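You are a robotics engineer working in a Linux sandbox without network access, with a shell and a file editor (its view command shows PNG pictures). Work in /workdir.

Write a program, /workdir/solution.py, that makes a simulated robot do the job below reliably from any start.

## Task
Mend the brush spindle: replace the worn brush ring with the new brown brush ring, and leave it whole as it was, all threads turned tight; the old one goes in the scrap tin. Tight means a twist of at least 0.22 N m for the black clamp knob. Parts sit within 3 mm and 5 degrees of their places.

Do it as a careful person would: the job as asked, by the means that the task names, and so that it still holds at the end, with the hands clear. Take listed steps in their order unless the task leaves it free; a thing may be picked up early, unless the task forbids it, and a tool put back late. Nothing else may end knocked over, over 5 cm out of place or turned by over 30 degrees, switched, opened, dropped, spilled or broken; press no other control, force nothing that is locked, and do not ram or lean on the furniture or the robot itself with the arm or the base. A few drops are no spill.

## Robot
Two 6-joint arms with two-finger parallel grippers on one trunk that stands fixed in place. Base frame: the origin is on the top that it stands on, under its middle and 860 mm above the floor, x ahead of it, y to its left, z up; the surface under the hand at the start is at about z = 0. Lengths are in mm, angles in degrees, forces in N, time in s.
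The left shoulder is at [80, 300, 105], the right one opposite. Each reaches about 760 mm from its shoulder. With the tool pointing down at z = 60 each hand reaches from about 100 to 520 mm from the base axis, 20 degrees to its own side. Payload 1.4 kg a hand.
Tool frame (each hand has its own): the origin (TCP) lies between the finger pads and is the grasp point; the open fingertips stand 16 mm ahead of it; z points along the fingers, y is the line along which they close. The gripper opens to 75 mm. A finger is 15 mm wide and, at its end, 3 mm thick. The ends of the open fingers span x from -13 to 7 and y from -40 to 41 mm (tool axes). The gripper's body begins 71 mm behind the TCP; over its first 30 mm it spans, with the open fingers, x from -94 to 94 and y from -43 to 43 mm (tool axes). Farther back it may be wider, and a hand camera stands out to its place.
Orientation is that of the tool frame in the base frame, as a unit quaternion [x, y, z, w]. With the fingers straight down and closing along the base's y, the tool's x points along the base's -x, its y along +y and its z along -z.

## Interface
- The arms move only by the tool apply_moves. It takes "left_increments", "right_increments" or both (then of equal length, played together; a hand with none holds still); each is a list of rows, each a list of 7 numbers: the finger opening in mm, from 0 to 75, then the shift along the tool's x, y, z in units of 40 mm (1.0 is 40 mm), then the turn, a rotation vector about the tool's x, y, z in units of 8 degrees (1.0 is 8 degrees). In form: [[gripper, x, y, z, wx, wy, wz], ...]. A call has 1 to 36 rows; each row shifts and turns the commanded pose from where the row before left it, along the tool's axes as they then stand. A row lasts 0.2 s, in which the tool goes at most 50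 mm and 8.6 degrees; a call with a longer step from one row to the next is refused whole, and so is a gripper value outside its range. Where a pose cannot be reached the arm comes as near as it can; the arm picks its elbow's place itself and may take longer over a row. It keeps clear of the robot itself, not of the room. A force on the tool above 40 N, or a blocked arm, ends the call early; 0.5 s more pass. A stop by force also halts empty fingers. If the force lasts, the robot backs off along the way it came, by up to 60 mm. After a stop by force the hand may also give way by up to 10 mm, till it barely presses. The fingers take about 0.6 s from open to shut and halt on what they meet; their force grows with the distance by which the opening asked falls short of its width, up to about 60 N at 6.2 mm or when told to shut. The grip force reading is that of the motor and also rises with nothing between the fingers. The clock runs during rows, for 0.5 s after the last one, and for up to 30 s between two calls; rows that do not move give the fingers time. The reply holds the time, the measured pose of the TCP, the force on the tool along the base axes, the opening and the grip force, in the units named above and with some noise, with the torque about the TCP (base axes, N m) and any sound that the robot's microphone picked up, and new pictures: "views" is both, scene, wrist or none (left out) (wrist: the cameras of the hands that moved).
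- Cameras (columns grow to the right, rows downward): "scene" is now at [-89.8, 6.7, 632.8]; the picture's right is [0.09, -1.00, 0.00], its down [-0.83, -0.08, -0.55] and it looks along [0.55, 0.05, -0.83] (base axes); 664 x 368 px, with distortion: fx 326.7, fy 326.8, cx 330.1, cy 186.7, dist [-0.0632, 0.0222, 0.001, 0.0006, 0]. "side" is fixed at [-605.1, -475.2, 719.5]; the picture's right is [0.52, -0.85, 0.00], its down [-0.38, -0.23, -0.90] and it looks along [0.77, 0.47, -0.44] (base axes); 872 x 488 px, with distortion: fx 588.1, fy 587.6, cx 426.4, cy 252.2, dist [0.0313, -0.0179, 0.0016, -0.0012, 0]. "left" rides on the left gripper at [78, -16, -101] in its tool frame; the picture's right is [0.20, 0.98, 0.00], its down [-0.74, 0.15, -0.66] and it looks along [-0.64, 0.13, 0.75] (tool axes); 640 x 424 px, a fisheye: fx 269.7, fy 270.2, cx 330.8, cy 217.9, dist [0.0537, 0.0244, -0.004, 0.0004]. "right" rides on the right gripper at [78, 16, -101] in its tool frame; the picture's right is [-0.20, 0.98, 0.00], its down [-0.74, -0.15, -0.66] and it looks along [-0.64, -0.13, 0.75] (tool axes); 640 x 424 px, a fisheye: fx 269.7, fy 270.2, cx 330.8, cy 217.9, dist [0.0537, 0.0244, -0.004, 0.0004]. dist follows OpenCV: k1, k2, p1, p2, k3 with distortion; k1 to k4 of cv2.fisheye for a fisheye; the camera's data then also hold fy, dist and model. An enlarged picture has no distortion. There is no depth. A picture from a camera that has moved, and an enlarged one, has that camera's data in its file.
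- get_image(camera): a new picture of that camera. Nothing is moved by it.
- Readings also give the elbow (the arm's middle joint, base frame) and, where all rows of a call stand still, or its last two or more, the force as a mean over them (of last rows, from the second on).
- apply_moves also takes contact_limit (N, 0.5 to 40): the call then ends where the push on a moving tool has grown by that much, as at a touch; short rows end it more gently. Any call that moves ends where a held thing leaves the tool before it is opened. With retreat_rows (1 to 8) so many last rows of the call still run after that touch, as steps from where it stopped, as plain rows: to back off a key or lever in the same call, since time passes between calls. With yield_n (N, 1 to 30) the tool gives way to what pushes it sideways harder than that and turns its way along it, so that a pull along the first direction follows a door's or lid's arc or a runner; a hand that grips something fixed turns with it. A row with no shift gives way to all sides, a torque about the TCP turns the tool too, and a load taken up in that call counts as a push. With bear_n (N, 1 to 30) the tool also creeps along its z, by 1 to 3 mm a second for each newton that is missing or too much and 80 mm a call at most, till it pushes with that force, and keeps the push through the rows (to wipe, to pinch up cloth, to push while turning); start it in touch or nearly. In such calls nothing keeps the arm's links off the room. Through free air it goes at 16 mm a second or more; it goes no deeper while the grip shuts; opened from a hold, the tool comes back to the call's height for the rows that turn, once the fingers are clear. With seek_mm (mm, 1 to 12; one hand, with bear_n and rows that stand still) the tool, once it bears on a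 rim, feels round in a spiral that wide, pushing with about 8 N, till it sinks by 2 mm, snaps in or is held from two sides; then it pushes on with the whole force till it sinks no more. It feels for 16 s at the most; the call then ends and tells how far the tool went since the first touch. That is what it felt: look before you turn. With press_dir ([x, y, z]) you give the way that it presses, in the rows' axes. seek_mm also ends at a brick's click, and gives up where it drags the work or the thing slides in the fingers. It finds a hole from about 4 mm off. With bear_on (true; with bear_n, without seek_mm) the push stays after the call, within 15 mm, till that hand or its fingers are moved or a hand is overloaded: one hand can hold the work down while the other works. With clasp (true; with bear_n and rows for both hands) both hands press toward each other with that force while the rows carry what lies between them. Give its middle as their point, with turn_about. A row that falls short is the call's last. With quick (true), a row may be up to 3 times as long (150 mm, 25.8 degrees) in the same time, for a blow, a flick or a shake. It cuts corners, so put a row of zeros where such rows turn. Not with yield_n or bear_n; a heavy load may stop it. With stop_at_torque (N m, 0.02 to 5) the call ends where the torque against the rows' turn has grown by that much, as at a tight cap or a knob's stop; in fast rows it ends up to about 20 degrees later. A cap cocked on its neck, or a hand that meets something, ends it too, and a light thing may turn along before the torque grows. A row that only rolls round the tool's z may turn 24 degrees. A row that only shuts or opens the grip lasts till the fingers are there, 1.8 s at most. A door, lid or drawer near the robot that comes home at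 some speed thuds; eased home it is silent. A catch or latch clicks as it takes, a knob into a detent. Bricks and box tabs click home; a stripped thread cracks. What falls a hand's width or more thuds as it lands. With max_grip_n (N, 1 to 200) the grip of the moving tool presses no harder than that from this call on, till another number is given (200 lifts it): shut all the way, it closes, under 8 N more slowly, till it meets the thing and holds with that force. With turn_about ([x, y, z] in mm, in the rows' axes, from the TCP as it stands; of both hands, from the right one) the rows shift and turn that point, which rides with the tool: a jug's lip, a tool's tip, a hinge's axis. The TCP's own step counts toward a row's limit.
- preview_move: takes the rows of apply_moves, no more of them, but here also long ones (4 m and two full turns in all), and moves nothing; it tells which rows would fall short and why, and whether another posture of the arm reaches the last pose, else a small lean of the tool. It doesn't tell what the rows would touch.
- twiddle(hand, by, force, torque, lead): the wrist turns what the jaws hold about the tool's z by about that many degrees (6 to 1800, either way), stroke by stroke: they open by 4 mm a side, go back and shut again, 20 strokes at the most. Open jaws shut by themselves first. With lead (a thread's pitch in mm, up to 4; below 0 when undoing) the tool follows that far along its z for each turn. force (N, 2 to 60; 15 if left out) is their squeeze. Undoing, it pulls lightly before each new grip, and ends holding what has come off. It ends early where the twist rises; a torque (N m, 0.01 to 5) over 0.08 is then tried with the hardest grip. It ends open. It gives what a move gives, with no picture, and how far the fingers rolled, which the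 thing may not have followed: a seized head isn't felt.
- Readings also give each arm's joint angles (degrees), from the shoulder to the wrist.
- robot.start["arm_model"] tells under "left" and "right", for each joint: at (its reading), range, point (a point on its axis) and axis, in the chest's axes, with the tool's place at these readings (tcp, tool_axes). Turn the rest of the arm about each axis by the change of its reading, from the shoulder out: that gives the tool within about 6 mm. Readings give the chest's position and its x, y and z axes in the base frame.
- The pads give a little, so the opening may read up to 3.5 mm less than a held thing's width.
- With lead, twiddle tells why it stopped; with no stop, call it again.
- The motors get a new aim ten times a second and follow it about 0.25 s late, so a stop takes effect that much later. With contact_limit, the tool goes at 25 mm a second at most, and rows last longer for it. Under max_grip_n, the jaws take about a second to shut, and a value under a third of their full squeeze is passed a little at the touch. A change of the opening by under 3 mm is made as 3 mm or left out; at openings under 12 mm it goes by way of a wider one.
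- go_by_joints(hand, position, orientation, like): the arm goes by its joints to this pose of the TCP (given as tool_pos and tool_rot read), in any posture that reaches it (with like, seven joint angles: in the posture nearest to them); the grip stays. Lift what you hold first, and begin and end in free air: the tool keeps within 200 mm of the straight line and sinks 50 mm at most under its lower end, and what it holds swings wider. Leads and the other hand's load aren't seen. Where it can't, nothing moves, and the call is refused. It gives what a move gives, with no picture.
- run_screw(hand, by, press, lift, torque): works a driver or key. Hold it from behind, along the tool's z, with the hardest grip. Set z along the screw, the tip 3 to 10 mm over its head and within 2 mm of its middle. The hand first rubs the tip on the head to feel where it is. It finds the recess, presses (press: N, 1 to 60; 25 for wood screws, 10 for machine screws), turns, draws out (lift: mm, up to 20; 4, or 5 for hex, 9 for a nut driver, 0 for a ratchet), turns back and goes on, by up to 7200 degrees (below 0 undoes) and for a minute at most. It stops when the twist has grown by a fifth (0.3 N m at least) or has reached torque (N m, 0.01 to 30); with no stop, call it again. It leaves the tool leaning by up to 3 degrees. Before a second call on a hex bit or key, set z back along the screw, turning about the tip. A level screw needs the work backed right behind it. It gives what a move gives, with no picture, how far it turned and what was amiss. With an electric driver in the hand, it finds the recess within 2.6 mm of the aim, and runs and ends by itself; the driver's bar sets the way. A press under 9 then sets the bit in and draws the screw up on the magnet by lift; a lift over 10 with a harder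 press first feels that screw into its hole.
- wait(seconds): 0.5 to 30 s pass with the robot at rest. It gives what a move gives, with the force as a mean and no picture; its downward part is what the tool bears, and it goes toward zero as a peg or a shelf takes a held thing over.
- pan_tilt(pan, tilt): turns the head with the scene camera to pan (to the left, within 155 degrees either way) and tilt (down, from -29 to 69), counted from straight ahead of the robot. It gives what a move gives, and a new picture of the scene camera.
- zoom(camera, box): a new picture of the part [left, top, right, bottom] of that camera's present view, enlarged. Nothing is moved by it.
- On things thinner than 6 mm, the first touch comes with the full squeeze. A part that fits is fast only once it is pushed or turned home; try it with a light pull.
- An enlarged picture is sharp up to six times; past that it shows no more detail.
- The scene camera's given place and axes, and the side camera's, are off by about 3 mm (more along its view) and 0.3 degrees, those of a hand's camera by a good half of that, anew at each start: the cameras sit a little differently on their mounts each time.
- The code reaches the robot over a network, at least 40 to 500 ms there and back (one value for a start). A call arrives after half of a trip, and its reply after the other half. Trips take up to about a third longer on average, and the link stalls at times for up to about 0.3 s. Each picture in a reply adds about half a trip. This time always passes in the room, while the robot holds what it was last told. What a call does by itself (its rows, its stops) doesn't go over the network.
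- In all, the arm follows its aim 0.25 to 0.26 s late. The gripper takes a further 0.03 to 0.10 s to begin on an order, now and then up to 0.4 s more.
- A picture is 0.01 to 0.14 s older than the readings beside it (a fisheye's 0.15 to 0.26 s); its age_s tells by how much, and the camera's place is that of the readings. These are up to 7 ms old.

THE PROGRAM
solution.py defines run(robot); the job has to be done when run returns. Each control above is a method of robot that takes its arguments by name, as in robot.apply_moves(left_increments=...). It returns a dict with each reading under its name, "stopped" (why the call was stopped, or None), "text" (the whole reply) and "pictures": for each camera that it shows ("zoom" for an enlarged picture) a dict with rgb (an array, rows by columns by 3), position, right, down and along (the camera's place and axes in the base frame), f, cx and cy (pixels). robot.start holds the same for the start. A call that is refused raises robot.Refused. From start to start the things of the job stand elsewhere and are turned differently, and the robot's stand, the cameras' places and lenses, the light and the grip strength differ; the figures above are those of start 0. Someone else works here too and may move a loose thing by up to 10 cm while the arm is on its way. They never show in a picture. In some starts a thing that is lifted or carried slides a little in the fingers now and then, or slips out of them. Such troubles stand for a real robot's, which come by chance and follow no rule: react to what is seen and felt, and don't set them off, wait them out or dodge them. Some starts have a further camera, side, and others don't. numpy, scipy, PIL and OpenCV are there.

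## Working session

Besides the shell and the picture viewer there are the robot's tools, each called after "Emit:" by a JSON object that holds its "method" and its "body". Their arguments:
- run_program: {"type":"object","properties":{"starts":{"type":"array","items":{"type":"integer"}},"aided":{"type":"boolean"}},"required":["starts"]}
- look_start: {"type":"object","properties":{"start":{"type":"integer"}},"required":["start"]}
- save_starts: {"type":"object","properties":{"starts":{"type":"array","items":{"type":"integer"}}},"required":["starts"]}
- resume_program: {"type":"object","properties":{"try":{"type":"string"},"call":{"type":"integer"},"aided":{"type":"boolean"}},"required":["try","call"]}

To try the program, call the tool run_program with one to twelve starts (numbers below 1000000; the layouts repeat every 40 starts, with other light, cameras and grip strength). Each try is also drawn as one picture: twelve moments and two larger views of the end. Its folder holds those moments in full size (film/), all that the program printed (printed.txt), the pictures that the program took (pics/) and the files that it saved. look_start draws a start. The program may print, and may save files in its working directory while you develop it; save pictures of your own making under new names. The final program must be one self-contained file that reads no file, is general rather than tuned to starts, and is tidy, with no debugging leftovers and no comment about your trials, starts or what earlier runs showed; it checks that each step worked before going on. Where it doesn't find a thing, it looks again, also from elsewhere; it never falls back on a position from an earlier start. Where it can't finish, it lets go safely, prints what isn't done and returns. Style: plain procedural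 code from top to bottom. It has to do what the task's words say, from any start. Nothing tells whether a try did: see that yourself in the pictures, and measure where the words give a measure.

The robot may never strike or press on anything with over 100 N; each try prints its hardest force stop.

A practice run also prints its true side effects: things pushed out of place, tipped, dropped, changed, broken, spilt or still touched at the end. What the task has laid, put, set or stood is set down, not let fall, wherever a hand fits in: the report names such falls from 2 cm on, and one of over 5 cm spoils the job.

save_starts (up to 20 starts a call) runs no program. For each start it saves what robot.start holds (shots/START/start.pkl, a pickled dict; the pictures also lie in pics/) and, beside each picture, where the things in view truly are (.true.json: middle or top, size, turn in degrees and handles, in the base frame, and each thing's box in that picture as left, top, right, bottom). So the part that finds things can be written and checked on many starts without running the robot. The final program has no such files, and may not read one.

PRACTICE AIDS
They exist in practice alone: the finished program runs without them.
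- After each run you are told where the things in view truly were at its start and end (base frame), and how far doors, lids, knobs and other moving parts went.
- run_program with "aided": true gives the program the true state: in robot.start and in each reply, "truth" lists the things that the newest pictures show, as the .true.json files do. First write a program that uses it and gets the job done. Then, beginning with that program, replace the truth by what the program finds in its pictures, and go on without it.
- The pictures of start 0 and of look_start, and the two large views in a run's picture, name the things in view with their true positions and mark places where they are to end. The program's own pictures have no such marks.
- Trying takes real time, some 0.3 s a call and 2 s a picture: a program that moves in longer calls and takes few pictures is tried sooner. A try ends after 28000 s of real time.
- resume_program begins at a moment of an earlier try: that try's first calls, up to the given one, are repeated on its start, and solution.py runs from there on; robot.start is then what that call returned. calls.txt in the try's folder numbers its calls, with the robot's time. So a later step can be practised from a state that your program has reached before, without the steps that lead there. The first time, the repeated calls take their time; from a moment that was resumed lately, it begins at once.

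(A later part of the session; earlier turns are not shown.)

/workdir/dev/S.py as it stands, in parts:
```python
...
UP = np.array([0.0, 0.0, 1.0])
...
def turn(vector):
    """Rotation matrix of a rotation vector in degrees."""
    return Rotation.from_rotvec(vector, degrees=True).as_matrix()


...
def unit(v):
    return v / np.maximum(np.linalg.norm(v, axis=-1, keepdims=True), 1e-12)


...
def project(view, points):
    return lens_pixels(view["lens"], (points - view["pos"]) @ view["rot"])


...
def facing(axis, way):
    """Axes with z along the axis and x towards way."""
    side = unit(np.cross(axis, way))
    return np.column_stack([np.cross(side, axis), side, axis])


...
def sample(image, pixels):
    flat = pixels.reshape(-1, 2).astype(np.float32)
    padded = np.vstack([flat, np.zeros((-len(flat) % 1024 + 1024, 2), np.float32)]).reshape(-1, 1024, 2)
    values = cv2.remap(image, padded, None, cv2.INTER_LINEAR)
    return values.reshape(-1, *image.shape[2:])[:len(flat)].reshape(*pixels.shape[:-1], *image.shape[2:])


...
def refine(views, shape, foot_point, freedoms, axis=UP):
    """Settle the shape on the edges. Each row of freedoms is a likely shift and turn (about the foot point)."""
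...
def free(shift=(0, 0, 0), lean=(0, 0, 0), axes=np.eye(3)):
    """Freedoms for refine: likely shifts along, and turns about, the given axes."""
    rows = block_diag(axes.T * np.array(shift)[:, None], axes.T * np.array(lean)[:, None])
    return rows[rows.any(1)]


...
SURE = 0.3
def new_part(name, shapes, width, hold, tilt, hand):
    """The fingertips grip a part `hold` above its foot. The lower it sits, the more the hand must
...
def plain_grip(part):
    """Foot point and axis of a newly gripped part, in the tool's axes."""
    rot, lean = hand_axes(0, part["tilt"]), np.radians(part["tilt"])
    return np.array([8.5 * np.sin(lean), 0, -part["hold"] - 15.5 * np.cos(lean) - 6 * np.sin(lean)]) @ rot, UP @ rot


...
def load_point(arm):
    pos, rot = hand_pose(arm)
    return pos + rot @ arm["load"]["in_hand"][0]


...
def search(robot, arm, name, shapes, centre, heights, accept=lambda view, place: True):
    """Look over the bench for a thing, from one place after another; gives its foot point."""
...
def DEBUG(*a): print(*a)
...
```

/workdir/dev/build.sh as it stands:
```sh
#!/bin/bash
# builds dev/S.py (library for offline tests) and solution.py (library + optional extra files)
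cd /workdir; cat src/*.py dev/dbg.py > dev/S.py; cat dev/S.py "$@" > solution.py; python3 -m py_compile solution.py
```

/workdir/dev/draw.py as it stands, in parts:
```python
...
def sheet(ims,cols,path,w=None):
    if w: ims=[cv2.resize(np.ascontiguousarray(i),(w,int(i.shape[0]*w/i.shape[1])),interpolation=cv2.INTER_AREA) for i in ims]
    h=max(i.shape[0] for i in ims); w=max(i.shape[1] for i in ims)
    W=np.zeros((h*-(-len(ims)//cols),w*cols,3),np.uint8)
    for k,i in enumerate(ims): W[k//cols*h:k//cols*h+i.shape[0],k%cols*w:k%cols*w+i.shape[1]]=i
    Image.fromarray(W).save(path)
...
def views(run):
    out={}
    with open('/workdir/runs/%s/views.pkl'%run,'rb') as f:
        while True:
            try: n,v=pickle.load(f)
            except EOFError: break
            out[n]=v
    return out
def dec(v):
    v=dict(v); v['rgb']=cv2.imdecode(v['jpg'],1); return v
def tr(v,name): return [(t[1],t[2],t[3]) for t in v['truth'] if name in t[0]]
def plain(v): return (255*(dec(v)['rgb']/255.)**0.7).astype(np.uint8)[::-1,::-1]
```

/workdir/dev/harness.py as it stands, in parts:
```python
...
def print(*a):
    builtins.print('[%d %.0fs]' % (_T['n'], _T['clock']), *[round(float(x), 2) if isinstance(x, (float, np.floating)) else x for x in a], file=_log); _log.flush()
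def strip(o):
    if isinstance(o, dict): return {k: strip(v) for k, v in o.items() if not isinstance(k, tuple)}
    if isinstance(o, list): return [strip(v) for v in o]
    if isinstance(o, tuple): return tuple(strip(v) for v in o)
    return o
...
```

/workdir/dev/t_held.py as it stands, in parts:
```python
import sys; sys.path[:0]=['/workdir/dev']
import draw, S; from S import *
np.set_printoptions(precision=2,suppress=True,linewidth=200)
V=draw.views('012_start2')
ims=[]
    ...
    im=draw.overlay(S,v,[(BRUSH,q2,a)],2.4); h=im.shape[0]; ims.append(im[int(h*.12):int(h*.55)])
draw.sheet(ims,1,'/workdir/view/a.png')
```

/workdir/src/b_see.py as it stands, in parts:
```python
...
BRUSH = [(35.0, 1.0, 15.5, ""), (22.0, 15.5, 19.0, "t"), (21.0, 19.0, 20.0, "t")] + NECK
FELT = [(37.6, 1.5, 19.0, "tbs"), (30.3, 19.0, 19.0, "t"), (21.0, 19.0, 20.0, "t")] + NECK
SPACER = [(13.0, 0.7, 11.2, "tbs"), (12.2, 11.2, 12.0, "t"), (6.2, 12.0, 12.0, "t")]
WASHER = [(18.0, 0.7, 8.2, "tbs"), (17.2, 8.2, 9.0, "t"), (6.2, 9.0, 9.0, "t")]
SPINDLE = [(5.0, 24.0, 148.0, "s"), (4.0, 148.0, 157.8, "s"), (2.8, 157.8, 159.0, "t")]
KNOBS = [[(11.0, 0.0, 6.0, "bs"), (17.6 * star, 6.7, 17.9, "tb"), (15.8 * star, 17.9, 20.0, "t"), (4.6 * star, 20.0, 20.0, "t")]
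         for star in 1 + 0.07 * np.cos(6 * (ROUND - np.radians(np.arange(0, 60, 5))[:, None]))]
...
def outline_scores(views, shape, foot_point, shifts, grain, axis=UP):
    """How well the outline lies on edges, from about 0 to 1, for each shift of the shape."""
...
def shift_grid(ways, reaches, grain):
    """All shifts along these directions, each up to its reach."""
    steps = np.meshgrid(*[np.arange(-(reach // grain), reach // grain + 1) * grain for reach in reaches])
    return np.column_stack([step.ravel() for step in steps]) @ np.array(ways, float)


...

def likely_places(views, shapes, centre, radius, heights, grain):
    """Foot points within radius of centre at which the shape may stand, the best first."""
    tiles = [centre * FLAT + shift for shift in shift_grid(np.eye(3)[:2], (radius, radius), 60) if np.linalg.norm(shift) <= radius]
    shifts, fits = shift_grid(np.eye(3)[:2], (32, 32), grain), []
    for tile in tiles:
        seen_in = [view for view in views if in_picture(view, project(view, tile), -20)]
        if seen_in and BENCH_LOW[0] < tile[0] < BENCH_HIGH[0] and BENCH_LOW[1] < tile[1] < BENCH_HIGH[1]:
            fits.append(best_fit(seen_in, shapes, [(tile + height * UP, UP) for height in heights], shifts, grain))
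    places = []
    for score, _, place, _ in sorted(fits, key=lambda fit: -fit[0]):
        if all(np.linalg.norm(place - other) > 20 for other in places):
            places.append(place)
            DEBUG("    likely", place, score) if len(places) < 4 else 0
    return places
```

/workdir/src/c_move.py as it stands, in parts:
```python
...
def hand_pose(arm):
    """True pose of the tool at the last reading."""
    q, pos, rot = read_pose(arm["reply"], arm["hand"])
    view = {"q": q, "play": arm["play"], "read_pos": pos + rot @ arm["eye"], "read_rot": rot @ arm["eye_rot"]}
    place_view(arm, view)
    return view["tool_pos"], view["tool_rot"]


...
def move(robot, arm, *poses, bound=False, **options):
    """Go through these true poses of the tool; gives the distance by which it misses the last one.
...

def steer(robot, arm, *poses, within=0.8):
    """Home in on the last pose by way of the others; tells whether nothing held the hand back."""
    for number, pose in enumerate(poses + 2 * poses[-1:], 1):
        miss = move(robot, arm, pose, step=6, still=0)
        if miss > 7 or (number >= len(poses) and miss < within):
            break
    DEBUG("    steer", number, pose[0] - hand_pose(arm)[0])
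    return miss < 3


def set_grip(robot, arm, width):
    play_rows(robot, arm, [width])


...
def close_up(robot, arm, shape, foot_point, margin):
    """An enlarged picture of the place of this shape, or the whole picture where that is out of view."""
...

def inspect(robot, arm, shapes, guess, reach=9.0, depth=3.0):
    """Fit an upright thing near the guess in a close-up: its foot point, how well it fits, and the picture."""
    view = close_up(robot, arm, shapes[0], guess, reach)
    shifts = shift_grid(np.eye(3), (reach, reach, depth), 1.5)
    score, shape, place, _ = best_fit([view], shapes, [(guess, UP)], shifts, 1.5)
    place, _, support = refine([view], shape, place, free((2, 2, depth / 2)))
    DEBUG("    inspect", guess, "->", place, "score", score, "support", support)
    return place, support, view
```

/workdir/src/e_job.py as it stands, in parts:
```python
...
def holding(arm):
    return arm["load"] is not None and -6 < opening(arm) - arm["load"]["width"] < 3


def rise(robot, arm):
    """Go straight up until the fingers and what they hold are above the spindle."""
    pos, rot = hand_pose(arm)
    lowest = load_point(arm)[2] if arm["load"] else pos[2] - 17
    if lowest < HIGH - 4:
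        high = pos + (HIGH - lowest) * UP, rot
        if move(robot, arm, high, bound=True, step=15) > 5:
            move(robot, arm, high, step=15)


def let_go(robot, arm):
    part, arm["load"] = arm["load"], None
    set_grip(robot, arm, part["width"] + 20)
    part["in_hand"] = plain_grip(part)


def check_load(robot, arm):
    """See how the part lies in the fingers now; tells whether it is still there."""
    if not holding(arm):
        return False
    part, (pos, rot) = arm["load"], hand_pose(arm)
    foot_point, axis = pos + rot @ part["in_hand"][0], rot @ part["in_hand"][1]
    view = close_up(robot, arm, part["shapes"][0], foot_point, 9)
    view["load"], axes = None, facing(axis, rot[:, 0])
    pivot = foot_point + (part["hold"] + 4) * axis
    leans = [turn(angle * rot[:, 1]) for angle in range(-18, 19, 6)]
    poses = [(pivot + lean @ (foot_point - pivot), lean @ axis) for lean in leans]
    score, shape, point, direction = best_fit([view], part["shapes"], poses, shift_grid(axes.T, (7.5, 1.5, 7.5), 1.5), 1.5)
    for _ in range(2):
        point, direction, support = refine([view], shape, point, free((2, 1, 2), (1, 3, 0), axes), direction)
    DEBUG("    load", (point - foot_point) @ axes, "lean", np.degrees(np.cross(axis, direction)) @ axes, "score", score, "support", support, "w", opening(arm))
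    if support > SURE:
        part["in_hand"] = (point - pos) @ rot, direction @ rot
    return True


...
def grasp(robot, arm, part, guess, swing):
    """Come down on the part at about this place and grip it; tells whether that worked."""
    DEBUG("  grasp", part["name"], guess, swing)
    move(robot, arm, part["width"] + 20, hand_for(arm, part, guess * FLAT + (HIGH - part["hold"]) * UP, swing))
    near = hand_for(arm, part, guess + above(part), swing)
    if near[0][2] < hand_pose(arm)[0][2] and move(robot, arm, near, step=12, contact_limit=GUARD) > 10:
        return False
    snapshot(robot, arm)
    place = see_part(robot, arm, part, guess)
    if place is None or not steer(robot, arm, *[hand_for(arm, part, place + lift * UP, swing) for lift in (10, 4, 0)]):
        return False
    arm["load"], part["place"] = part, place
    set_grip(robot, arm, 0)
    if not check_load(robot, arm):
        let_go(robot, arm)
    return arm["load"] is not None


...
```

```bash
cd /workdir; awk '/STAGE off washer/,/STAGE off felt/' runs/012_start3/log.txt | grep -v "likely\|spot" | cut -c1-150; awk '/STAGE off lower/,/STAGE scrap/' runs/012_start3/log.txt | grep -v "likely" | cut -c1-150 | head -24; awk '/STAGE scrap/,0' runs/012_start4/log.txt | cut -c1-150; awk '$1>=228 && $1<=231' runs/012_start3/trace.txt | cut -c1-420
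```

```text
[216 361s] === STAGE off washer real 939
[221 364s]     inspect [294.84  76.99  -0.  ] -> [294.79  77.23  -0.  ] score 0.65 support 0.51
[221 364s]   grasp washer [294.79  77.23 141.  ] 0
[224 366s]     inspect [294.79  77.23 141.  ] -> [295.69  76.13 139.76] score 0.67 support 0.8
[227 369s]     steer 3 [-0.19 -0.21 -0.65]
[229 371s]     load [ 0.51 -0.52  0.91] lean [-0.19 -0.24  0.  ] score 0.58 support 0.77 w 34.3
[230 373s]   STOPPED stopped in row 8 (left hand): the held thing left the tool; the commanded pose is now the measured one
[230 373s]     drawn 1.21 F [1.2, -1.4, -0.1]
[230 373s]   LOST washer
[234 376s]     inspect [294.79  77.23 141.  ] -> [296.19  75.97 139.46] score 0.7 support 0.8
[239 380s]     inspect [294.79  77.23  -0.  ] -> [294.7   77.06  -0.  ] score 0.66 support 0.47
[239 380s]   grasp washer [294.7   77.06 141.  ] 0
[242 381s]     inspect [294.7   77.06 141.  ] -> [295.96  76.17 139.57] score 0.68 support 0.78
[246 386s]     steer 4 [0.33 0.62 0.21]
[248 387s]     load [ 0.65 -0.39  0.91] lean [-0.06 -0.36 -0.  ] score 0.58 support 0.77 w 34.7
[249 389s]     drawn 3.17 F [-0.2, 0.7, -0.7]
[249 389s]   set down washer [410. 120.   2.] 0
[252 393s]     load [-0.11 -0.2  -0.2 ] lean [-0.04 -0.1   0.  ] score 0.66 support 0.8 w 34.7
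[259 401s]     touch [411.72 120.34  -0.87] behind 5.44 F [-0.5, 1.7, 5.6]
[264 404s]     inspect [411.72 120.34  -0.87] -> [411.76 119.83  -0.93] score 0.68 support 0.78
[265 408s] === STAGE off felt ring real 1025
[359 521s] === STAGE off lower spacer real 1194
[361 523s]     spot [ 250. -110.    2.] 55.59
[361 523s]     spot [170. 110.   2.] 58.74
[364 526s]     inspect [294.63  76.97   0.  ] -> [294.42  76.88   0.  ] score 0.72 support 0.54
[364 526s]   grasp lower spacer [294.42  76.88  55.  ] 0
[368 532s]     inspect [294.42  76.88  55.  ] -> [293.78  76.35  55.71] score 0.56 support 0.73
[373 537s]     steer 5 [-1.91 -0.29  0.5 ]
[375 539s]     load [-1.06 -0.79 -2.58] lean [ -0.63 -11.5    0.  ] score 0.55 support 0.59 w 23.8
[376 545s]     drawn 1.68 F [-0.8, 0.2, -1.2]
[376 545s]   set down lower spacer [ 250. -110.    2.] 0
[379 549s]     load [ 2.12 -0.28 -0.21] lean [ 0.07 -0.27  0.  ] score 0.69 support 0.55 w 23.8
[383 554s]     touch [ 250.97 -108.67   10.07] behind 3.49 F [-3.4, -4.4, 21.5]
[384 557s]   set down lower spacer [170. 110.   2.] 0
[387 562s]     load [ 0.32 -1.08  0.01] lean [-0.35  0.44 -0.  ] score 0.69 support 0.5 w 23.8
[393 568s]     touch [169.53 110.15   3.89] behind 4.3 F [-1.1, -2.5, 9.8]
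[398 572s]     inspect [169.53 110.15   3.89] -> [168.75 107.39   0.41] score 0.65 support 0.67
[400 576s] === STAGE scrap real 1276
[376 599s] === STAGE scrap real 1354
[380 604s]     inspect [337.75 226.14  -0.  ] -> [337.84 226.09  -1.14] score 0.84 support 0.63
[383 607s]     inspect [292.55  76.95   0.  ] -> [292.6   77.27   0.  ] score 0.68 support 0.58
[383 607s]   grasp worn ring [292.6   77.27  24.  ] 0
[387 615s]     inspect [292.6   77.27  24.  ] -> [293.03  76.76  23.82] score 0.52 support 0.6
[387 615s]     colour [31.69 23.21 16.42] [68.94 52.99 37.49] black
[391 620s]     steer 4 [-0.33 -0.06  0.39]
[393 621s]     load [11.31  1.17 -0.23] lean [ 0.22 -7.46 -0.  ] score 0.47 support 0.41 w 30.4
[394 629s]     drawn 4.89 F [-0.8, 0.8, -1.1]
[397 631s]     inspect [337.84 226.09  -0.  ] -> [337.66 226.08  -1.45] score 0.87 support 0.72
[397 631s]   set down worn ring [337.66 226.08  -0.  ] 0
[400 636s]     load [ 2.12 -0.14  4.23] lean [  0.44 -16.19  -0.  ] score 0.54 support 0.4 w 30.0
[401 639s]   STOPPED stopped in row 6 (left hand): the force on the tool changed by as much as was asked; the commanded pose now lies on the row's lin
[403 643s] Stopped: there is no room to set the worn ring down. Not done: worn ring in the scrap tin; brown ring and the other parts on the spindle; c
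[404 645s] wall {'apply_moves': 1231, 'get_image': 57, 'zoom': 61} cpu 54.82 rss 523
228 apply_moves left {'left_increments': 3} t 370.6 wall 6.5 [297.7, 73.9, 160.8] F [-0.6, -0.8, -0.3] M [-0.02, -0.01, 0.04] w 34.3 58.1 q [44.6, -1.7, 0.0, 99.3, 56.6, 91.6, -1.6] []
230 apply_moves left {'left_increments': 8, 'contact_limit': 15.0} t 373.0 wall 7.0 [297.2, 73.7, 199.0] F [1.2, -1.4, -0.1] M [0.03, 0.02, 0.05] w 0.0 44.6 q [44.7, -0.3, 0.0, 89.1, 65.3, 91.6, -1.5] ['stopped in row 8 (left hand): the held thing left the tool; the commanded pose is now the measured one']
231 apply_moves left {'left_increments': 3} t 374.6 wall 1.3 [297.4, 73.8, 198.9] F [0.7, 1.5, -0.3] M [0.01, 0.0, -0.01] w 55.8 0.1 q [44.6, -0.3, 0.0, 89.1, 65.3, 91.6, -1.4] []
```

```bash
cd /workdir; cat > dev/t_spin.py <<'EOF'
import sys; sys.path[:0]=['/workdir/dev']
import draw, S; from S import *
np.set_printoptions(precision=2,suppress=True,linewidth=200)
V=draw.views('012_start2')
vs=[draw.dec(V[n]) for n in (445,488,531,573,449,549,492,520) if n in V]
p=np.array([291.3,75.3,0])
p,a,s=refine(vs,[(5.0,30.0,140.0,'s')],p,free((2,2,0)));print(p,s)
# rectify: look at the spindle's profile in a plane facing the camera
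ims=[]
for v,(z0,z1,half) in ((vs[4],(138,164,9)),(vs[5],(138,164,9)),(vs[1],(138,164,9))):
    q,_,_=refine([v],[(5.0,30.0,140.0,'s')],p,free((0,2,0),axes=facing(UP,v['pos']-p)))
    ax=facing(UP,v['pos']-q); k=20
    u,z=np.meshgrid(np.arange(-half,half,1/k),np.arange(z1,z0,-1/k))
    im=sample(v['rgb'],project(v,q+u[...,None]*ax[:,1]+z[...,None]*UP)).copy()
    for zz in range(z0,z1,2): cv2.line(im,(0,(z1-zz)*k),(30,(z1-zz)*k),(0,0,255),1); cv2.putText(im,str(zz),(32,(z1-zz)*k+4),0,0.4,(0,0,255))
    for r in (-5,-4,-3,3,4,5):
        for y in range(0,im.shape[0],12): cv2.circle(im,((r+half)*k,y),1,(0,255,0),-1)
    ims.append(im)
draw.sheet(ims,3,'/workdir/view/a.png')
for r in np.arange(17,23.1,0.5):
    print(r,[ (round(refine(vs[:4],[(r,z-.1,z,'t')],p,free((0.3,0.3,0)))[2],2)) for z in (23,24)],end=' | ')
EOF
python3 dev/t_spin.py
```

```text
[290.93  74.39   0.  ] 0.6301588913495648
17.0 [np.float64(0.12), np.float64(0.1)] | 17.5 [np.float64(0.12), np.float64(0.12)] | 18.0 [np.float64(0.11), np.float64(0.15)] | 18.5 [np.float64(0.16), np.float64(0.23)] | 19.0 [np.float64(0.26), np.float64(0.43)] | 19.5 [np.float64(0.42), np.float64(0.5)] | 20.0 [np.float64(0.54), np.float64(0.49)] | 20.5 [np.float64(0.33), np.float64(0.32)] | 21.0 [np.float64(0.31), np.float64(0.3)] | 21.5 [np.float64(0.26), np.float64(0.19)] | 22.0 [np.float64(0.15), np.float64(0.1)] | 22.5 [np.float64(0.09), np.float64(0.09)] | 23.0 [np.float64(0.07), np.float64(0.08)] | 
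```

View /workdir/view/a.png

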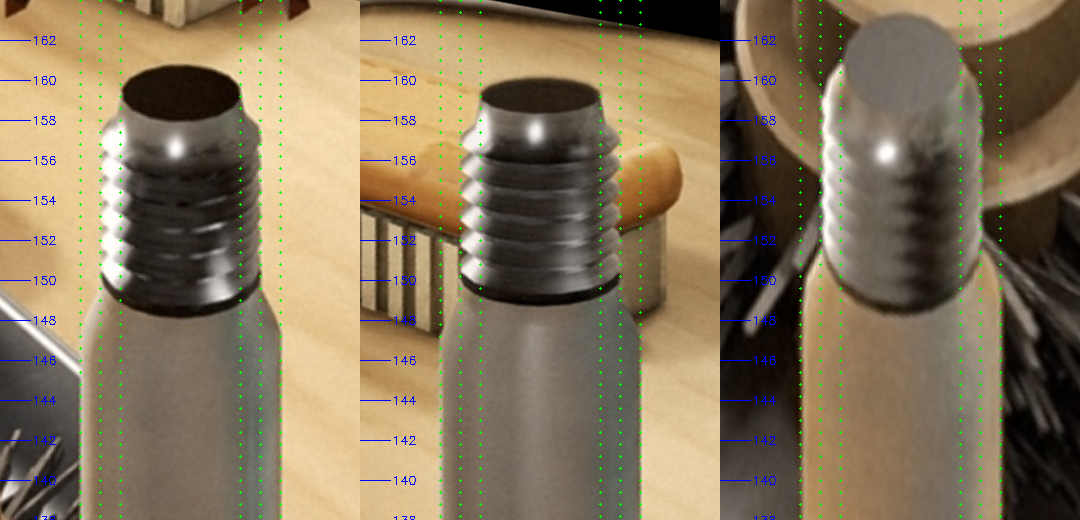

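```bash
cd /workdir; cat > dev/ed.py <<'EOF'
def sub(path, old, new, count=1):
    path='/workdir/src/'+path
    s=open(path).read()
    if old not in s: print('MISSING', path, old[:60]); return
    open(path,'w').write(s.replace(old,new,count))
def put(path, name, text):
    """replace top-level function `name` by text"""
    import re
    path='/workdir/src/'+path
    s=open(path).read(); a=s.index('\ndef %s('%name)+1
    m=re.search(r'\n\n\n(?=\S)', s[a:]); b=a+m.start()+1 if m else len(s)
    open(path,'w').write(s[:a]+text.strip('\n')+'\n'+s[b:] if text.strip() else s[:a]+s[b+2:])
EOF
python3 - <<'EOF'
import sys; sys.path[:0]=['/workdir/dev']
from ed import *
sub('b_see.py','''SPINDLE = [(5.0, 24.0, 148.0, "s"), (4.0, 148.0, 157.8, "s"), (2.8, 157.8, 159.0, "t")]''',
'''SPINDLE = [(20.0, 12.0, 23.3, "tbs"), (19.3, 23.3, 24.0, "t"), (5.0, 24.0, 147.5, "s"), (4.0, 150.0, 157.3, "bs"), (3.0, 157.3, 159.0, "t")]''')
sub('b_see.py','''def likely_places(''','''def close_fit(view, shapes, poses, shifts, freedoms, count):
    """Refine the first pose as it is and the likeliest shifted ones, a few at each distance from the camera.

    Gives foot point, axis and support of the best fit; the first pose wins where there is little to choose.
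    """
    starts = []
    for foot_point, axis in poses:
        layers = np.round(shifts @ unit(foot_point - view["pos"]) / 3)
        scores = np.array([outline_scores([view], shape, foot_point, shifts, 1.5, axis) for shape in shapes])
        for layer in np.unique(layers):
            kind, shift = np.unravel_index(np.where(layers == layer, scores, -1).argmax(), scores.shape)
            starts.append((scores[kind, shift], shapes[kind], foot_point + shifts[shift], axis))
    starts.sort(key=lambda start: -start[0])
    starts = [(0, starts[0][1], *poses[0])] + starts[:count]
    fits = [refine([view], shape, foot_point, freedoms, axis) for _, shape, foot_point, axis in starts]
    best = np.argmax([fit[2] + 0.04 * (number == 0) for number, fit in enumerate(fits)])
    return refine([view], starts[best][1], fits[best][0], freedoms, fits[best][1])


def likely_places(''')
put('c_move.py','inspect','''
def inspect(robot, arm, shapes, guess, reach=9.0, depth=3.0):
    """Fit an upright thing near the guess in a close-up: its foot point, how well it fits, and the picture."""
    view = close_up(robot, arm, shapes[0], guess, reach)
    place, _, support = close_fit(view, shapes, [(guess, UP)], shift_grid(np.eye(3), (reach, reach, depth), 1.5), free((2, 2, depth / 2)), 4)
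    DEBUG("    inspect", guess, "->", place, "support", support)
    return place, support, view
''')
put('e_job.py','check_load','''
def fit_load(view, part):
    """Foot point and axis of the gripped part in the tool's axes, and how well that fits. It may have slid and swung."""
    pos, rot = view["tool_pos"], view["tool_rot"]
    foot_point, axis = pos + rot @ part["in_hand"][0], rot @ part["in_hand"][1]
    axes, pivot = facing(axis, rot[:, 0]), foot_point + (part["hold"] + 4) * axis
    leans = [turn(angle * rot[:, 1]) for angle in (0, -5, 5, -10, 10, -16, 16, -23, 23)]
    poses = [(pivot + lean @ (foot_point - pivot), lean @ axis) for lean in leans]
    shifts = shift_grid(axes.T, (7.5, 1.5, 7.5), 1.5)
    point, direction, support = close_fit({**view, "load": None}, part["shapes"], poses, shifts, free((2, 1, 2), (1, 3, 0), axes), 16)
    DEBUG("    load", (point - foot_point) @ axes, "lean", np.degrees(np.cross(axis, direction)) @ axes, "support", support, "w", view["opening"])
    return (point - pos) @ rot, direction @ rot, support


def check_load(robot, arm):
    """See how the part lies in the fingers now; tells whether it is still there."""
    if holding(arm):
        part = arm["load"]
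        foot_point, axis, support = fit_load(close_up(robot, arm, part["shapes"][0], load_point(arm), 9), part)
        if support > SURE:
            part["in_hand"] = foot_point, axis
    return holding(arm)
''')
sub('e_job.py','''    arm["load"], part["place"] = part, place
    set_grip(robot, arm, 0)
    if not check_load(robot, arm):
        let_go(robot, arm)''','''    pos, rot = hand_pose(arm)
    arm["load"], part["place"], part["in_hand"] = part, place, ((place - pos) @ rot * [1, 0, 1], UP @ rot)
    set_grip(robot, arm, 0)
    if not holding(arm):
        let_go(robot, arm)''')
put('c_move.py','steer','''
def steer(robot, arm, *poses, within=0.8):
    """Creep up to the last pose by way of the others; tells whether nothing held the hand back."""
    for number, pose in enumerate(poses + 2 * poses[-1:], 1):
        miss = move(robot, arm, pose, step=1.5 if number > 1 else 3, still=0)
        if miss > 7 or (number >= len(poses) and miss < within):
            break
    DEBUG("    steer", number, pose[0] - hand_pose(arm)[0])
    return miss < 3
''')
EOF
dev/build.sh; cat > dev/t_load.py <<'EOF'
import sys,re,time; sys.path[:0]=['/workdir/dev']
import draw, S; from S import *
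np.set_printoptions(precision=1,suppress=True,linewidth=200)
S.DEBUG=lambda *a:None
P={'washer':(WASHER,36,2,25,'washer',4.5),'felt':(FELT,32,22,30,'felt',15.5),'upper':(SPACER,26,3,30,'spacer',6),'lower':(SPACER,26,3,44,'spacer',6),'black':(BRUSH,32,22,33,'black brush',15.5),'worn':(BRUSH,32,22,50,'worn',15.5),'brown':(BRUSH,32,22,50,'brown',15.5),'clamp':(None,36,4,12,'knob',10)}
rng=np.random.default_rng(0)
for run in sys.argv[1:]:
    V=draw.views(run); name=None; prev=''; seen={}
    for l in open('/workdir/runs/%s/log.txt'%run):
        m=re.search(r'(grasp|set down) (\w+)',l)
        if m: name=m[2]; prev=m[1]
        if ' load ' not in l: continue
        if prev=='grasp': prev=''; continue
        seen[name]=seen.get(name,0)+1
        if seen[name]>3: continue
        n=int(l[1:].split()[0]); v=draw.dec(V[n]); sh,w,hold,tilt,key,mid=P[name]
        part=new_part(name,[sh] if sh else KNOBS,w,hold,tilt,'x'); base=plain_grip(part); out=[]; t0=time.time()
        for k in range(4):
            R=turn([0,rng.uniform(-12,12)*(k>0),0]); piv=base[0]+(hold+4)*base[1]
            part['in_hand']=(piv+R@(base[0]-piv)+rng.uniform(-4,4,3)*[1,0,1]*(k>0),R@base[1])
            f,a,s=fit_load(v,part); ax=facing(base[1],np.array([1.,0,0]))
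            out.append('%s %5.1f %.2f'%((f-base[0])@ax,np.degrees(np.cross(base[1],a))@ax[:,1],s))
            if k==0: c=v['tool_pos']+v['tool_rot']@(f+mid*a); tl=np.degrees(np.arccos((v['tool_rot']@a)[2]))
        T=draw.tr(v,key); T=min(T,key=lambda t:np.linalg.norm(t[0]-c)) if T else None
        print(run[-1],n,name,' | '.join(out),'|| err',c-T[0] if T else None,'tilt %.0f/%s'%(tl,T and T[2]),'%.1fs'%((time.time()-t0)/4))
EOF
(python3 dev/t_load.py 012_start1 012_start2 > /tmp/a.txt & python3 dev/t_load.py 012_start3 012_start4 > /tmp/b.txt; wait); cat /tmp/a.txt /tmp/b.txt
```

```text
1 207 clamp [-0.9 -0.5  0.6]  -0.4 0.58 | [-0.8 -0.4  0.6]  -0.4 0.58 | [-0.9 -0.5  0.6]  -0.4 0.58 | [-0.9 -0.4  0.6]  -0.4 0.58 || err [1.7 0.5 1.9] tilt 1/0 0.5s
1 238 washer [-0.5 -0.9  1.2]  -0.5 0.74 | [-0.5 -0.9  1.2]  -0.5 0.74 | [-0.5 -0.9  1.2]  -0.5 0.74 | [-0.4 -0.9  1.2]  -0.5 0.74 || err [ 0.5  2.2 -0.9] tilt 0/1 0.3s
1 271 felt [-0.8 -0.6 -1.4]  -0.0 0.63 | [-0.8 -0.6 -1.4]  -0.0 0.63 | [-0.8 -0.6 -1.4]  -0.0 0.63 | [-0.8 -0.6 -1.4]  -0.0 0.63 || err [0.6 0.7 0.2] tilt 0/0 0.6s
1 303 upper [-0.2 -0.8 -0.8]   0.1 0.83 | [-0.1 -0.8 -0.8]   0.1 0.83 | [-0.  -0.8 -0.7]   0.1 0.83 | [-0.2 -0.8 -0.8]   0.1 0.83 || err [-1.9  0.9  0.8] tilt 14/14 0.2s
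1 332 black [-1.2 -0.7  0.5]  -0.1 0.70 | [-1.2 -0.7  0.5]  -0.1 0.70 | [-1.2 -0.7  0.5]  -0.1 0.70 | [-1.2 -0.7  0.5]  -0.1 0.70 || err [-2.1  0.4  1. ] tilt 0/0 0.4s
1 362 lower [-4.7 -0.3  5. ]  -8.5 0.52 | [-6.6 -0.1  4.7]  -8.5 0.51 | [-4.7 -0.3  5. ]  -8.5 0.52 | [-5.1 -0.1  4.9]  -8.5 0.51 || err [ 0.4 -1.5  1.8] tilt 19/2 0.2s
1 366 lower [-4.8  0.1  4.9]  -8.8 0.45 | [-4.2  0.2  5. ]  -8.7 0.45 | [-3.3  0.2  5.2]  -8.7 0.45 | [-1.7  0.2  5.4]  -8.9 0.48 || err [-0.4 -2.7  2.2] tilt 18/5 0.2s
1 370 lower [ 2.1 -0.3  3.5] -25.1 0.48 | [ 4.6 -0.7  3.6] -27.9 0.58 | [ 0.6 -0.1  6.1]  -8.5 0.47 | [1.7 1.3 6.3]  -8.5 0.46 || err [-2.8  0.4 -0.1] tilt 2/1 0.2s
2 206 clamp [-1.3 -0.3 -0.5]  -0.5 0.56 | [-1.2 -0.3 -0.5]  -0.6 0.55 | [-1.2 -0.3 -0.5]  -0.6 0.55 | [-1.4 -0.3 -0.5]  -0.5 0.56 || err [-2.9  1.2  0.8] tilt 1/0 0.5s
2 237 washer [-0.2 -0.8 -0.7]  -0.4 0.82 | [-0.2 -0.8 -0.7]  -0.4 0.82 | [-0.2 -0.8 -0.7]  -0.4 0.82 | [-0.2 -0.8 -0.7]  -0.4 0.82 || err [-2.8  0.8 -0.4] tilt 0/0 0.3s
2 289 felt [ 1.  -2.2 -1.8]   0.1 0.63 | [ 1.  -2.2 -1.8]   0.1 0.63 | [ 1.  -2.2 -1.8]   0.1 0.63 | [ 1.  -2.2 -1.8]   0.1 0.63 || err [-1.7 -0.6  0.4] tilt 1/1 0.6s
2 321 upper [-0.6 -2.2  0.6]   0.3 0.80 | [-0.5 -2.2  0.6]   0.3 0.80 | [-0.7 -2.2  0.5]   0.3 0.80 | [-0.5 -2.2  0.6]   0.3 0.80 || err [-3.3  1.1 -0.2] tilt 18/18 0.2s
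2 352 black [-0.5 -2.2  2. ]   0.3 0.73 | [-0.5 -2.2  2. ]   0.3 0.73 | [-0.5 -2.2  2. ]   0.3 0.73 | [-0.5 -2.2  2. ]   0.3 0.73 || err [-0.4  0.7  1.4] tilt 0/1 0.4s
2 382 lower [ 2.6 -2.6  1.1]  -0.5 0.68 | [ 2.2 -2.5  1. ]  -0.5 0.68 | [ 2.4 -2.5  1. ]  -0.5 0.68 | [ 1.9 -2.4  0.9]  -0.4 0.68 || err [-3.4  1.7  0.9] tilt 16/16 0.2s
2 417 worn [-0.3 -0.7  1.8]  -0.2 0.64 | [-0.3 -0.7  1.8]  -0.2 0.64 | [-0.2 -0.7  1.8]  -0.2 0.63 | [-0.3 -0.7  1.8]  -0.2 0.64 || err [-3.7 -0.5  1.1] tilt 8/8 0.4s
2 448 brown [ 0.4 -2.2  0.6]  -0.2 0.62 | [ 0.5 -2.2  0.6]  -0.2 0.62 | [ 0.5 -2.2  0.6]  -0.2 0.62 | [ 0.5 -2.2  0.6]  -0.2 0.62 || err [-3.2 -0.7 -0.2] tilt 1/1 0.4s
2 462 brown [ 1.  -2.1  0.6]  -1.5 0.61 | [ 1.  -2.1  0.6]  -1.5 0.61 | [ 1.  -2.1  0.6]  -1.5 0.60 | [ 1.  -2.1  0.6]  -1.5 0.60 || err [-3.4 -0.5  0.4] tilt 1/1 0.4s
2 475 brown [ 1.7 -1.4 -0.1]  -4.4 0.50 | [ 2.8 -2.  -0.1]  -4.7 0.50 | [ 1.2 -2.1  0.1]  -3.6 0.48 | [ 4.  -2.3  0. ]  -4.9 0.49 || err [-2.6 -0.4 -0.3] tilt 2/1 0.4s
3 203 clamp [-1.5 -0.   0.7]  -0.0 0.65 | [-1.5  0.   0.6]  -0.0 0.65 | [-1.5 -0.   0.6]  -0.0 0.65 | [-1.6  0.   0.6]   0.0 0.65 || err [-1.7  4.4  1.5] tilt 0/1 0.5s
3 252 washer [ 0.2 -0.2  1. ]  -0.5 0.80 | [ 0.1 -0.2  1. ]  -0.5 0.80 | [ 0.1 -0.2  1. ]  -0.5 0.80 | [ 0.2 -0.2  1.1]  -0.5 0.80 || err [ 1.  -0.  -0.5] tilt 0/0 0.3s
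3 285 felt [-0.8 -1.1  0.9]   0.6 0.64 | [-0.8 -1.1  0.9]   0.6 0.64 | [-0.8 -1.1  0.9]   0.6 0.64 | [-0.8 -1.1  0.9]   0.6 0.64 || err [-0.6  1.8  0.9] tilt 0/0 0.6s
3 316 upper [ 0.6 -1.3 -1.9]   2.6 0.77 | [ 0.5 -1.2 -1.9]   2.7 0.77 | [ 0.6 -1.3 -1.9]   2.6 0.77 | [ 0.6 -1.3 -1.9]   2.6 0.77 || err [-1.5  1.3  1.6] tilt 22/22 0.2s
3 347 black [ 0.2 -1.1  0.6]  -0.3 0.68 | [ 0.1 -1.   0.6]  -0.3 0.68 | [ 0.2 -1.1  0.6]  -0.3 0.68 | [ 0.2 -1.1  0.6]  -0.3 0.68 || err [-0.6  0.9  1.7] tilt 0/0 0.4s
3 379 lower [ 0.4 -1.2  0.7]  -0.0 0.79 | [ 0.3 -1.2  0.7]  -0.0 0.80 | [ 0.2 -1.1  0.7]   0.0 0.80 | [ 0.5 -1.2  0.7]  -0.0 0.78 || err [-0.8  2.3  1. ] tilt 11/11 0.2s
3 387 lower [ 1.5 -1.2  0.9]  -0.2 0.76 | [ 1.5 -1.2  0.9]  -0.2 0.76 | [ 1.4 -1.1  0.9]  -0.2 0.76 | [ 1.5 -1.1  0.9]  -0.2 0.76 || err [-0.8  0.5  1.2] tilt 12/12 0.2s
3 425 worn [-0.5 -0.2  1.3]  -1.0 0.63 | [-0.5 -0.2  1.3]  -1.0 0.63 | [-0.5 -0.2  1.3]  -1.0 0.63 | [-0.5 -0.2  1.3]  -1.0 0.63 || err [1.1 0.2 0.4] tilt 6/7 0.4s
3 455 brown [-0.5 -1.  -0.1]   0.0 0.61 | [-0.6 -0.9 -0.1]   0.0 0.61 | [-0.4 -1.  -0.1]  -0.0 0.61 | [-0.5 -1.  -0.1]  -0.0 0.61 || err [-0.3  0.9 -0. ] tilt 1/1 0.4s
3 468 brown [ 0.3 -1.1 -0.1]  -1.7 0.55 | [ 0.4 -1.1 -0.1]  -1.8 0.55 | [ 0.2 -1.1 -0.1]  -1.7 0.55 | [ 0.3 -1.1 -0.1]  -1.7 0.55 || err [-0.3  1.7  0.1] tilt 1/1 0.4s
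3 481 brown [ 4.1 -1.8 -0.6]  -5.4 0.49 | [ 0.9 -0.4 -0.9]  -5.0 0.47 | [ 4.4 -1.7 -0.6]  -5.5 0.48 | [ 4.4 -1.7 -0.6]  -5.5 0.48 || err [-2.9 -0.6  0.1] tilt 4/1 0.4s
4 202 clamp [-0.4 -0.1  0.8]  -0.6 0.59 | [-0.3 -0.2  0.8]  -0.7 0.59 | [-1.5  0.1  0. ]   0.1 0.58 | [-0.4 -0.2  0.8]  -0.7 0.59 || err [-2.9  3.2  2.3] tilt 1/0 0.5s
4 233 washer [-0.8 -0.2 -0.6]  -0.5 0.77 | [-0.8 -0.2 -0.6]  -0.5 0.77 | [-0.8 -0.2 -0.6]  -0.5 0.77 | [-0.7 -0.2 -0.6]  -0.5 0.77 || err [-0.4  2.2 -0.6] tilt 0/0 0.3s
4 265 felt [ 0.  -0.9  1.4]   0.0 0.67 | [ 0.  -0.9  1.4]   0.0 0.67 | [ 0.  -0.9  1.4]   0.0 0.67 | [ 0.  -0.9  1.4]   0.0 0.67 || err [-2.8  1.3 -0.6] tilt 1/1 0.6s
4 295 upper [ 0.8 -1.3  0.3]  -0.4 0.75 | [ 0.8 -1.3  0.4]  -0.4 0.75 | [ 0.8 -1.3  0.4]  -0.4 0.75 | [ 0.8 -1.3  0.3]  -0.4 0.75 || err [-3.4  0.1 -0.3] tilt 18/18 0.2s
4 325 black [-0.2 -1.3  0.7]  -0.3 0.72 | [-0.2 -1.3  0.7]  -0.3 0.72 | [-0.2 -1.3  0.7]  -0.3 0.72 | [-0.2 -1.3  0.7]  -0.3 0.72 || err [-3.8  3.4  0.6] tilt 0/0 0.4s
4 358 lower [ 1.7 -1.4  1.8]   0.7 0.74 | [ 1.5 -1.4  1.8]   0.7 0.74 | [ 1.7 -1.4  1.8]   0.7 0.74 | [ 1.9 -1.5  1.8]   0.7 0.74 || err [-6.3  1.1 -1.1] tilt 19/19 0.2s
4 364 lower [ 1.8 -1.4  1.8]   0.9 0.75 | [ 1.8 -1.4  1.8]   0.9 0.75 | [ 1.3 -1.3  1.7]   1.0 0.75 | [ 1.7 -1.4  1.8]   1.0 0.75 || err [-4.8  0.4  0. ] tilt 0/0 0.2s
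4 400 worn [-0.5 -0.4  0.9]   0.3 0.63 | [-0.5 -0.4  0.9]   0.3 0.63 | [-0.5 -0.4  0.9]   0.3 0.63 | [-2.4 -1.1 -0.8]  -5.4 0.45 || err [-1.4  1.6  0.9] tilt 8/8 0.4s
```

```bash
cd /workdir; awk '/STAGE off lower/,0' runs/012_start1/log.txt | grep -v likely | cut -c1-150; python3 - <<'EOF'
import sys; sys.path[:0]=['/workdir/dev']
import draw, numpy as np
np.set_printoptions(precision=1,suppress=True,linewidth=200)
V=draw.views('012_start1'); ns=[n for n in sorted(V) if n>=352]
for n in ns: v=V[n]; print(n,v['tool_pos'],round(np.degrees(np.arccos(-v['tool_rot'][2,2]))),draw.tr(v,'spacer'))
W=draw.views('012_start2')
draw.sheet([draw.plain(V[n]) for n in (353,358,362,366,370) if n in V]+[draw.plain(W[n]) for n in (378,382,475)],4,'/workdir/view/a.png',w=380)
EOF
```

```text
[344 654s] === STAGE off lower spacer real 1435
[346 656s]     spot [ 350. -360.    2.] 59.99
[346 656s]     spot [ 300. -380.    2.] 62.27
[349 660s]     inspect [246.43 126.61   0.  ] -> [246.12 126.45   0.  ] score 0.68 support 0.57
[349 660s]   grasp lower spacer [246.12 126.45  55.  ] 0
[353 668s]     inspect [246.12 126.45  55.  ] -> [246.16 125.72  54.99] score 0.61 support 0.75
[356 674s]     steer 3 [ 0.24 -0.41  0.14]
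[358 676s]     load [ 0.24 -0.22 -3.86] lean [ -0.5  -16.77  -0.  ] score 0.58 support 0.44 w 24.8
[359 683s]     drawn 1.61 F [0.3, -0.3, -0.4]
[359 683s]   set down lower spacer [ 350. -360.    2.] 15
[362 690s]     load [ 7.51 -1.53  7.41] lean [ 0.16  5.43 -0.  ] score 0.39 support 0.24 w 23.8
[363 694s]   set down lower spacer [ 300. -380.    2.] -15
[366 698s]     load [ 5.36 -1.85  7.34] lean [-0.11  3.39  0.  ] score 0.49 support 0.29 w 23.8
[367 702s]   set down lower spacer [ 410. -350.    2.] 0
[368 704s]   STOPPED stopped in row 5 (right hand): the force on the tool passed its limit at 40 N (the readings are from after the stop); the command
[370 707s]     load [ 5.49 -0.23  5.46] lean [  0.76 -12.24   0.  ] score 0.49 support 0.58 w 23.8
[372 712s] Stopped: there is no room to set the lower spacer down. Not done: worn ring in the scrap tin; brown ring and the other parts on the spindle
[372 712s] wall {'apply_moves': 1317, 'get_image': 64, 'zoom': 78} cpu 55.03 rss 527
352 [244.3 119.8 115.6] 44 [([245.0, 125.0, 61.0], -90.0, 0)]
353 [244.3 119.8 115.6] 44 [([245.0, 125.0, 61.0], -90.0, 0)]
358 [243.8 120.4  72.5] 44 [([245.0, 125.0, 61.0], -92.0, 0)]
362 [ 359.8 -364.1  121.2] 71 [([373.0, -362.0, 118.0], -143.0, 2)]
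366 [ 311.5 -379.7  122.6] 71 [([323.0, -385.0, 119.0], 179.0, 5)]
370 [ 422.3 -351.3  123.3] 72 [([435.0, -353.0, 118.0], -155.0, 1)]
```

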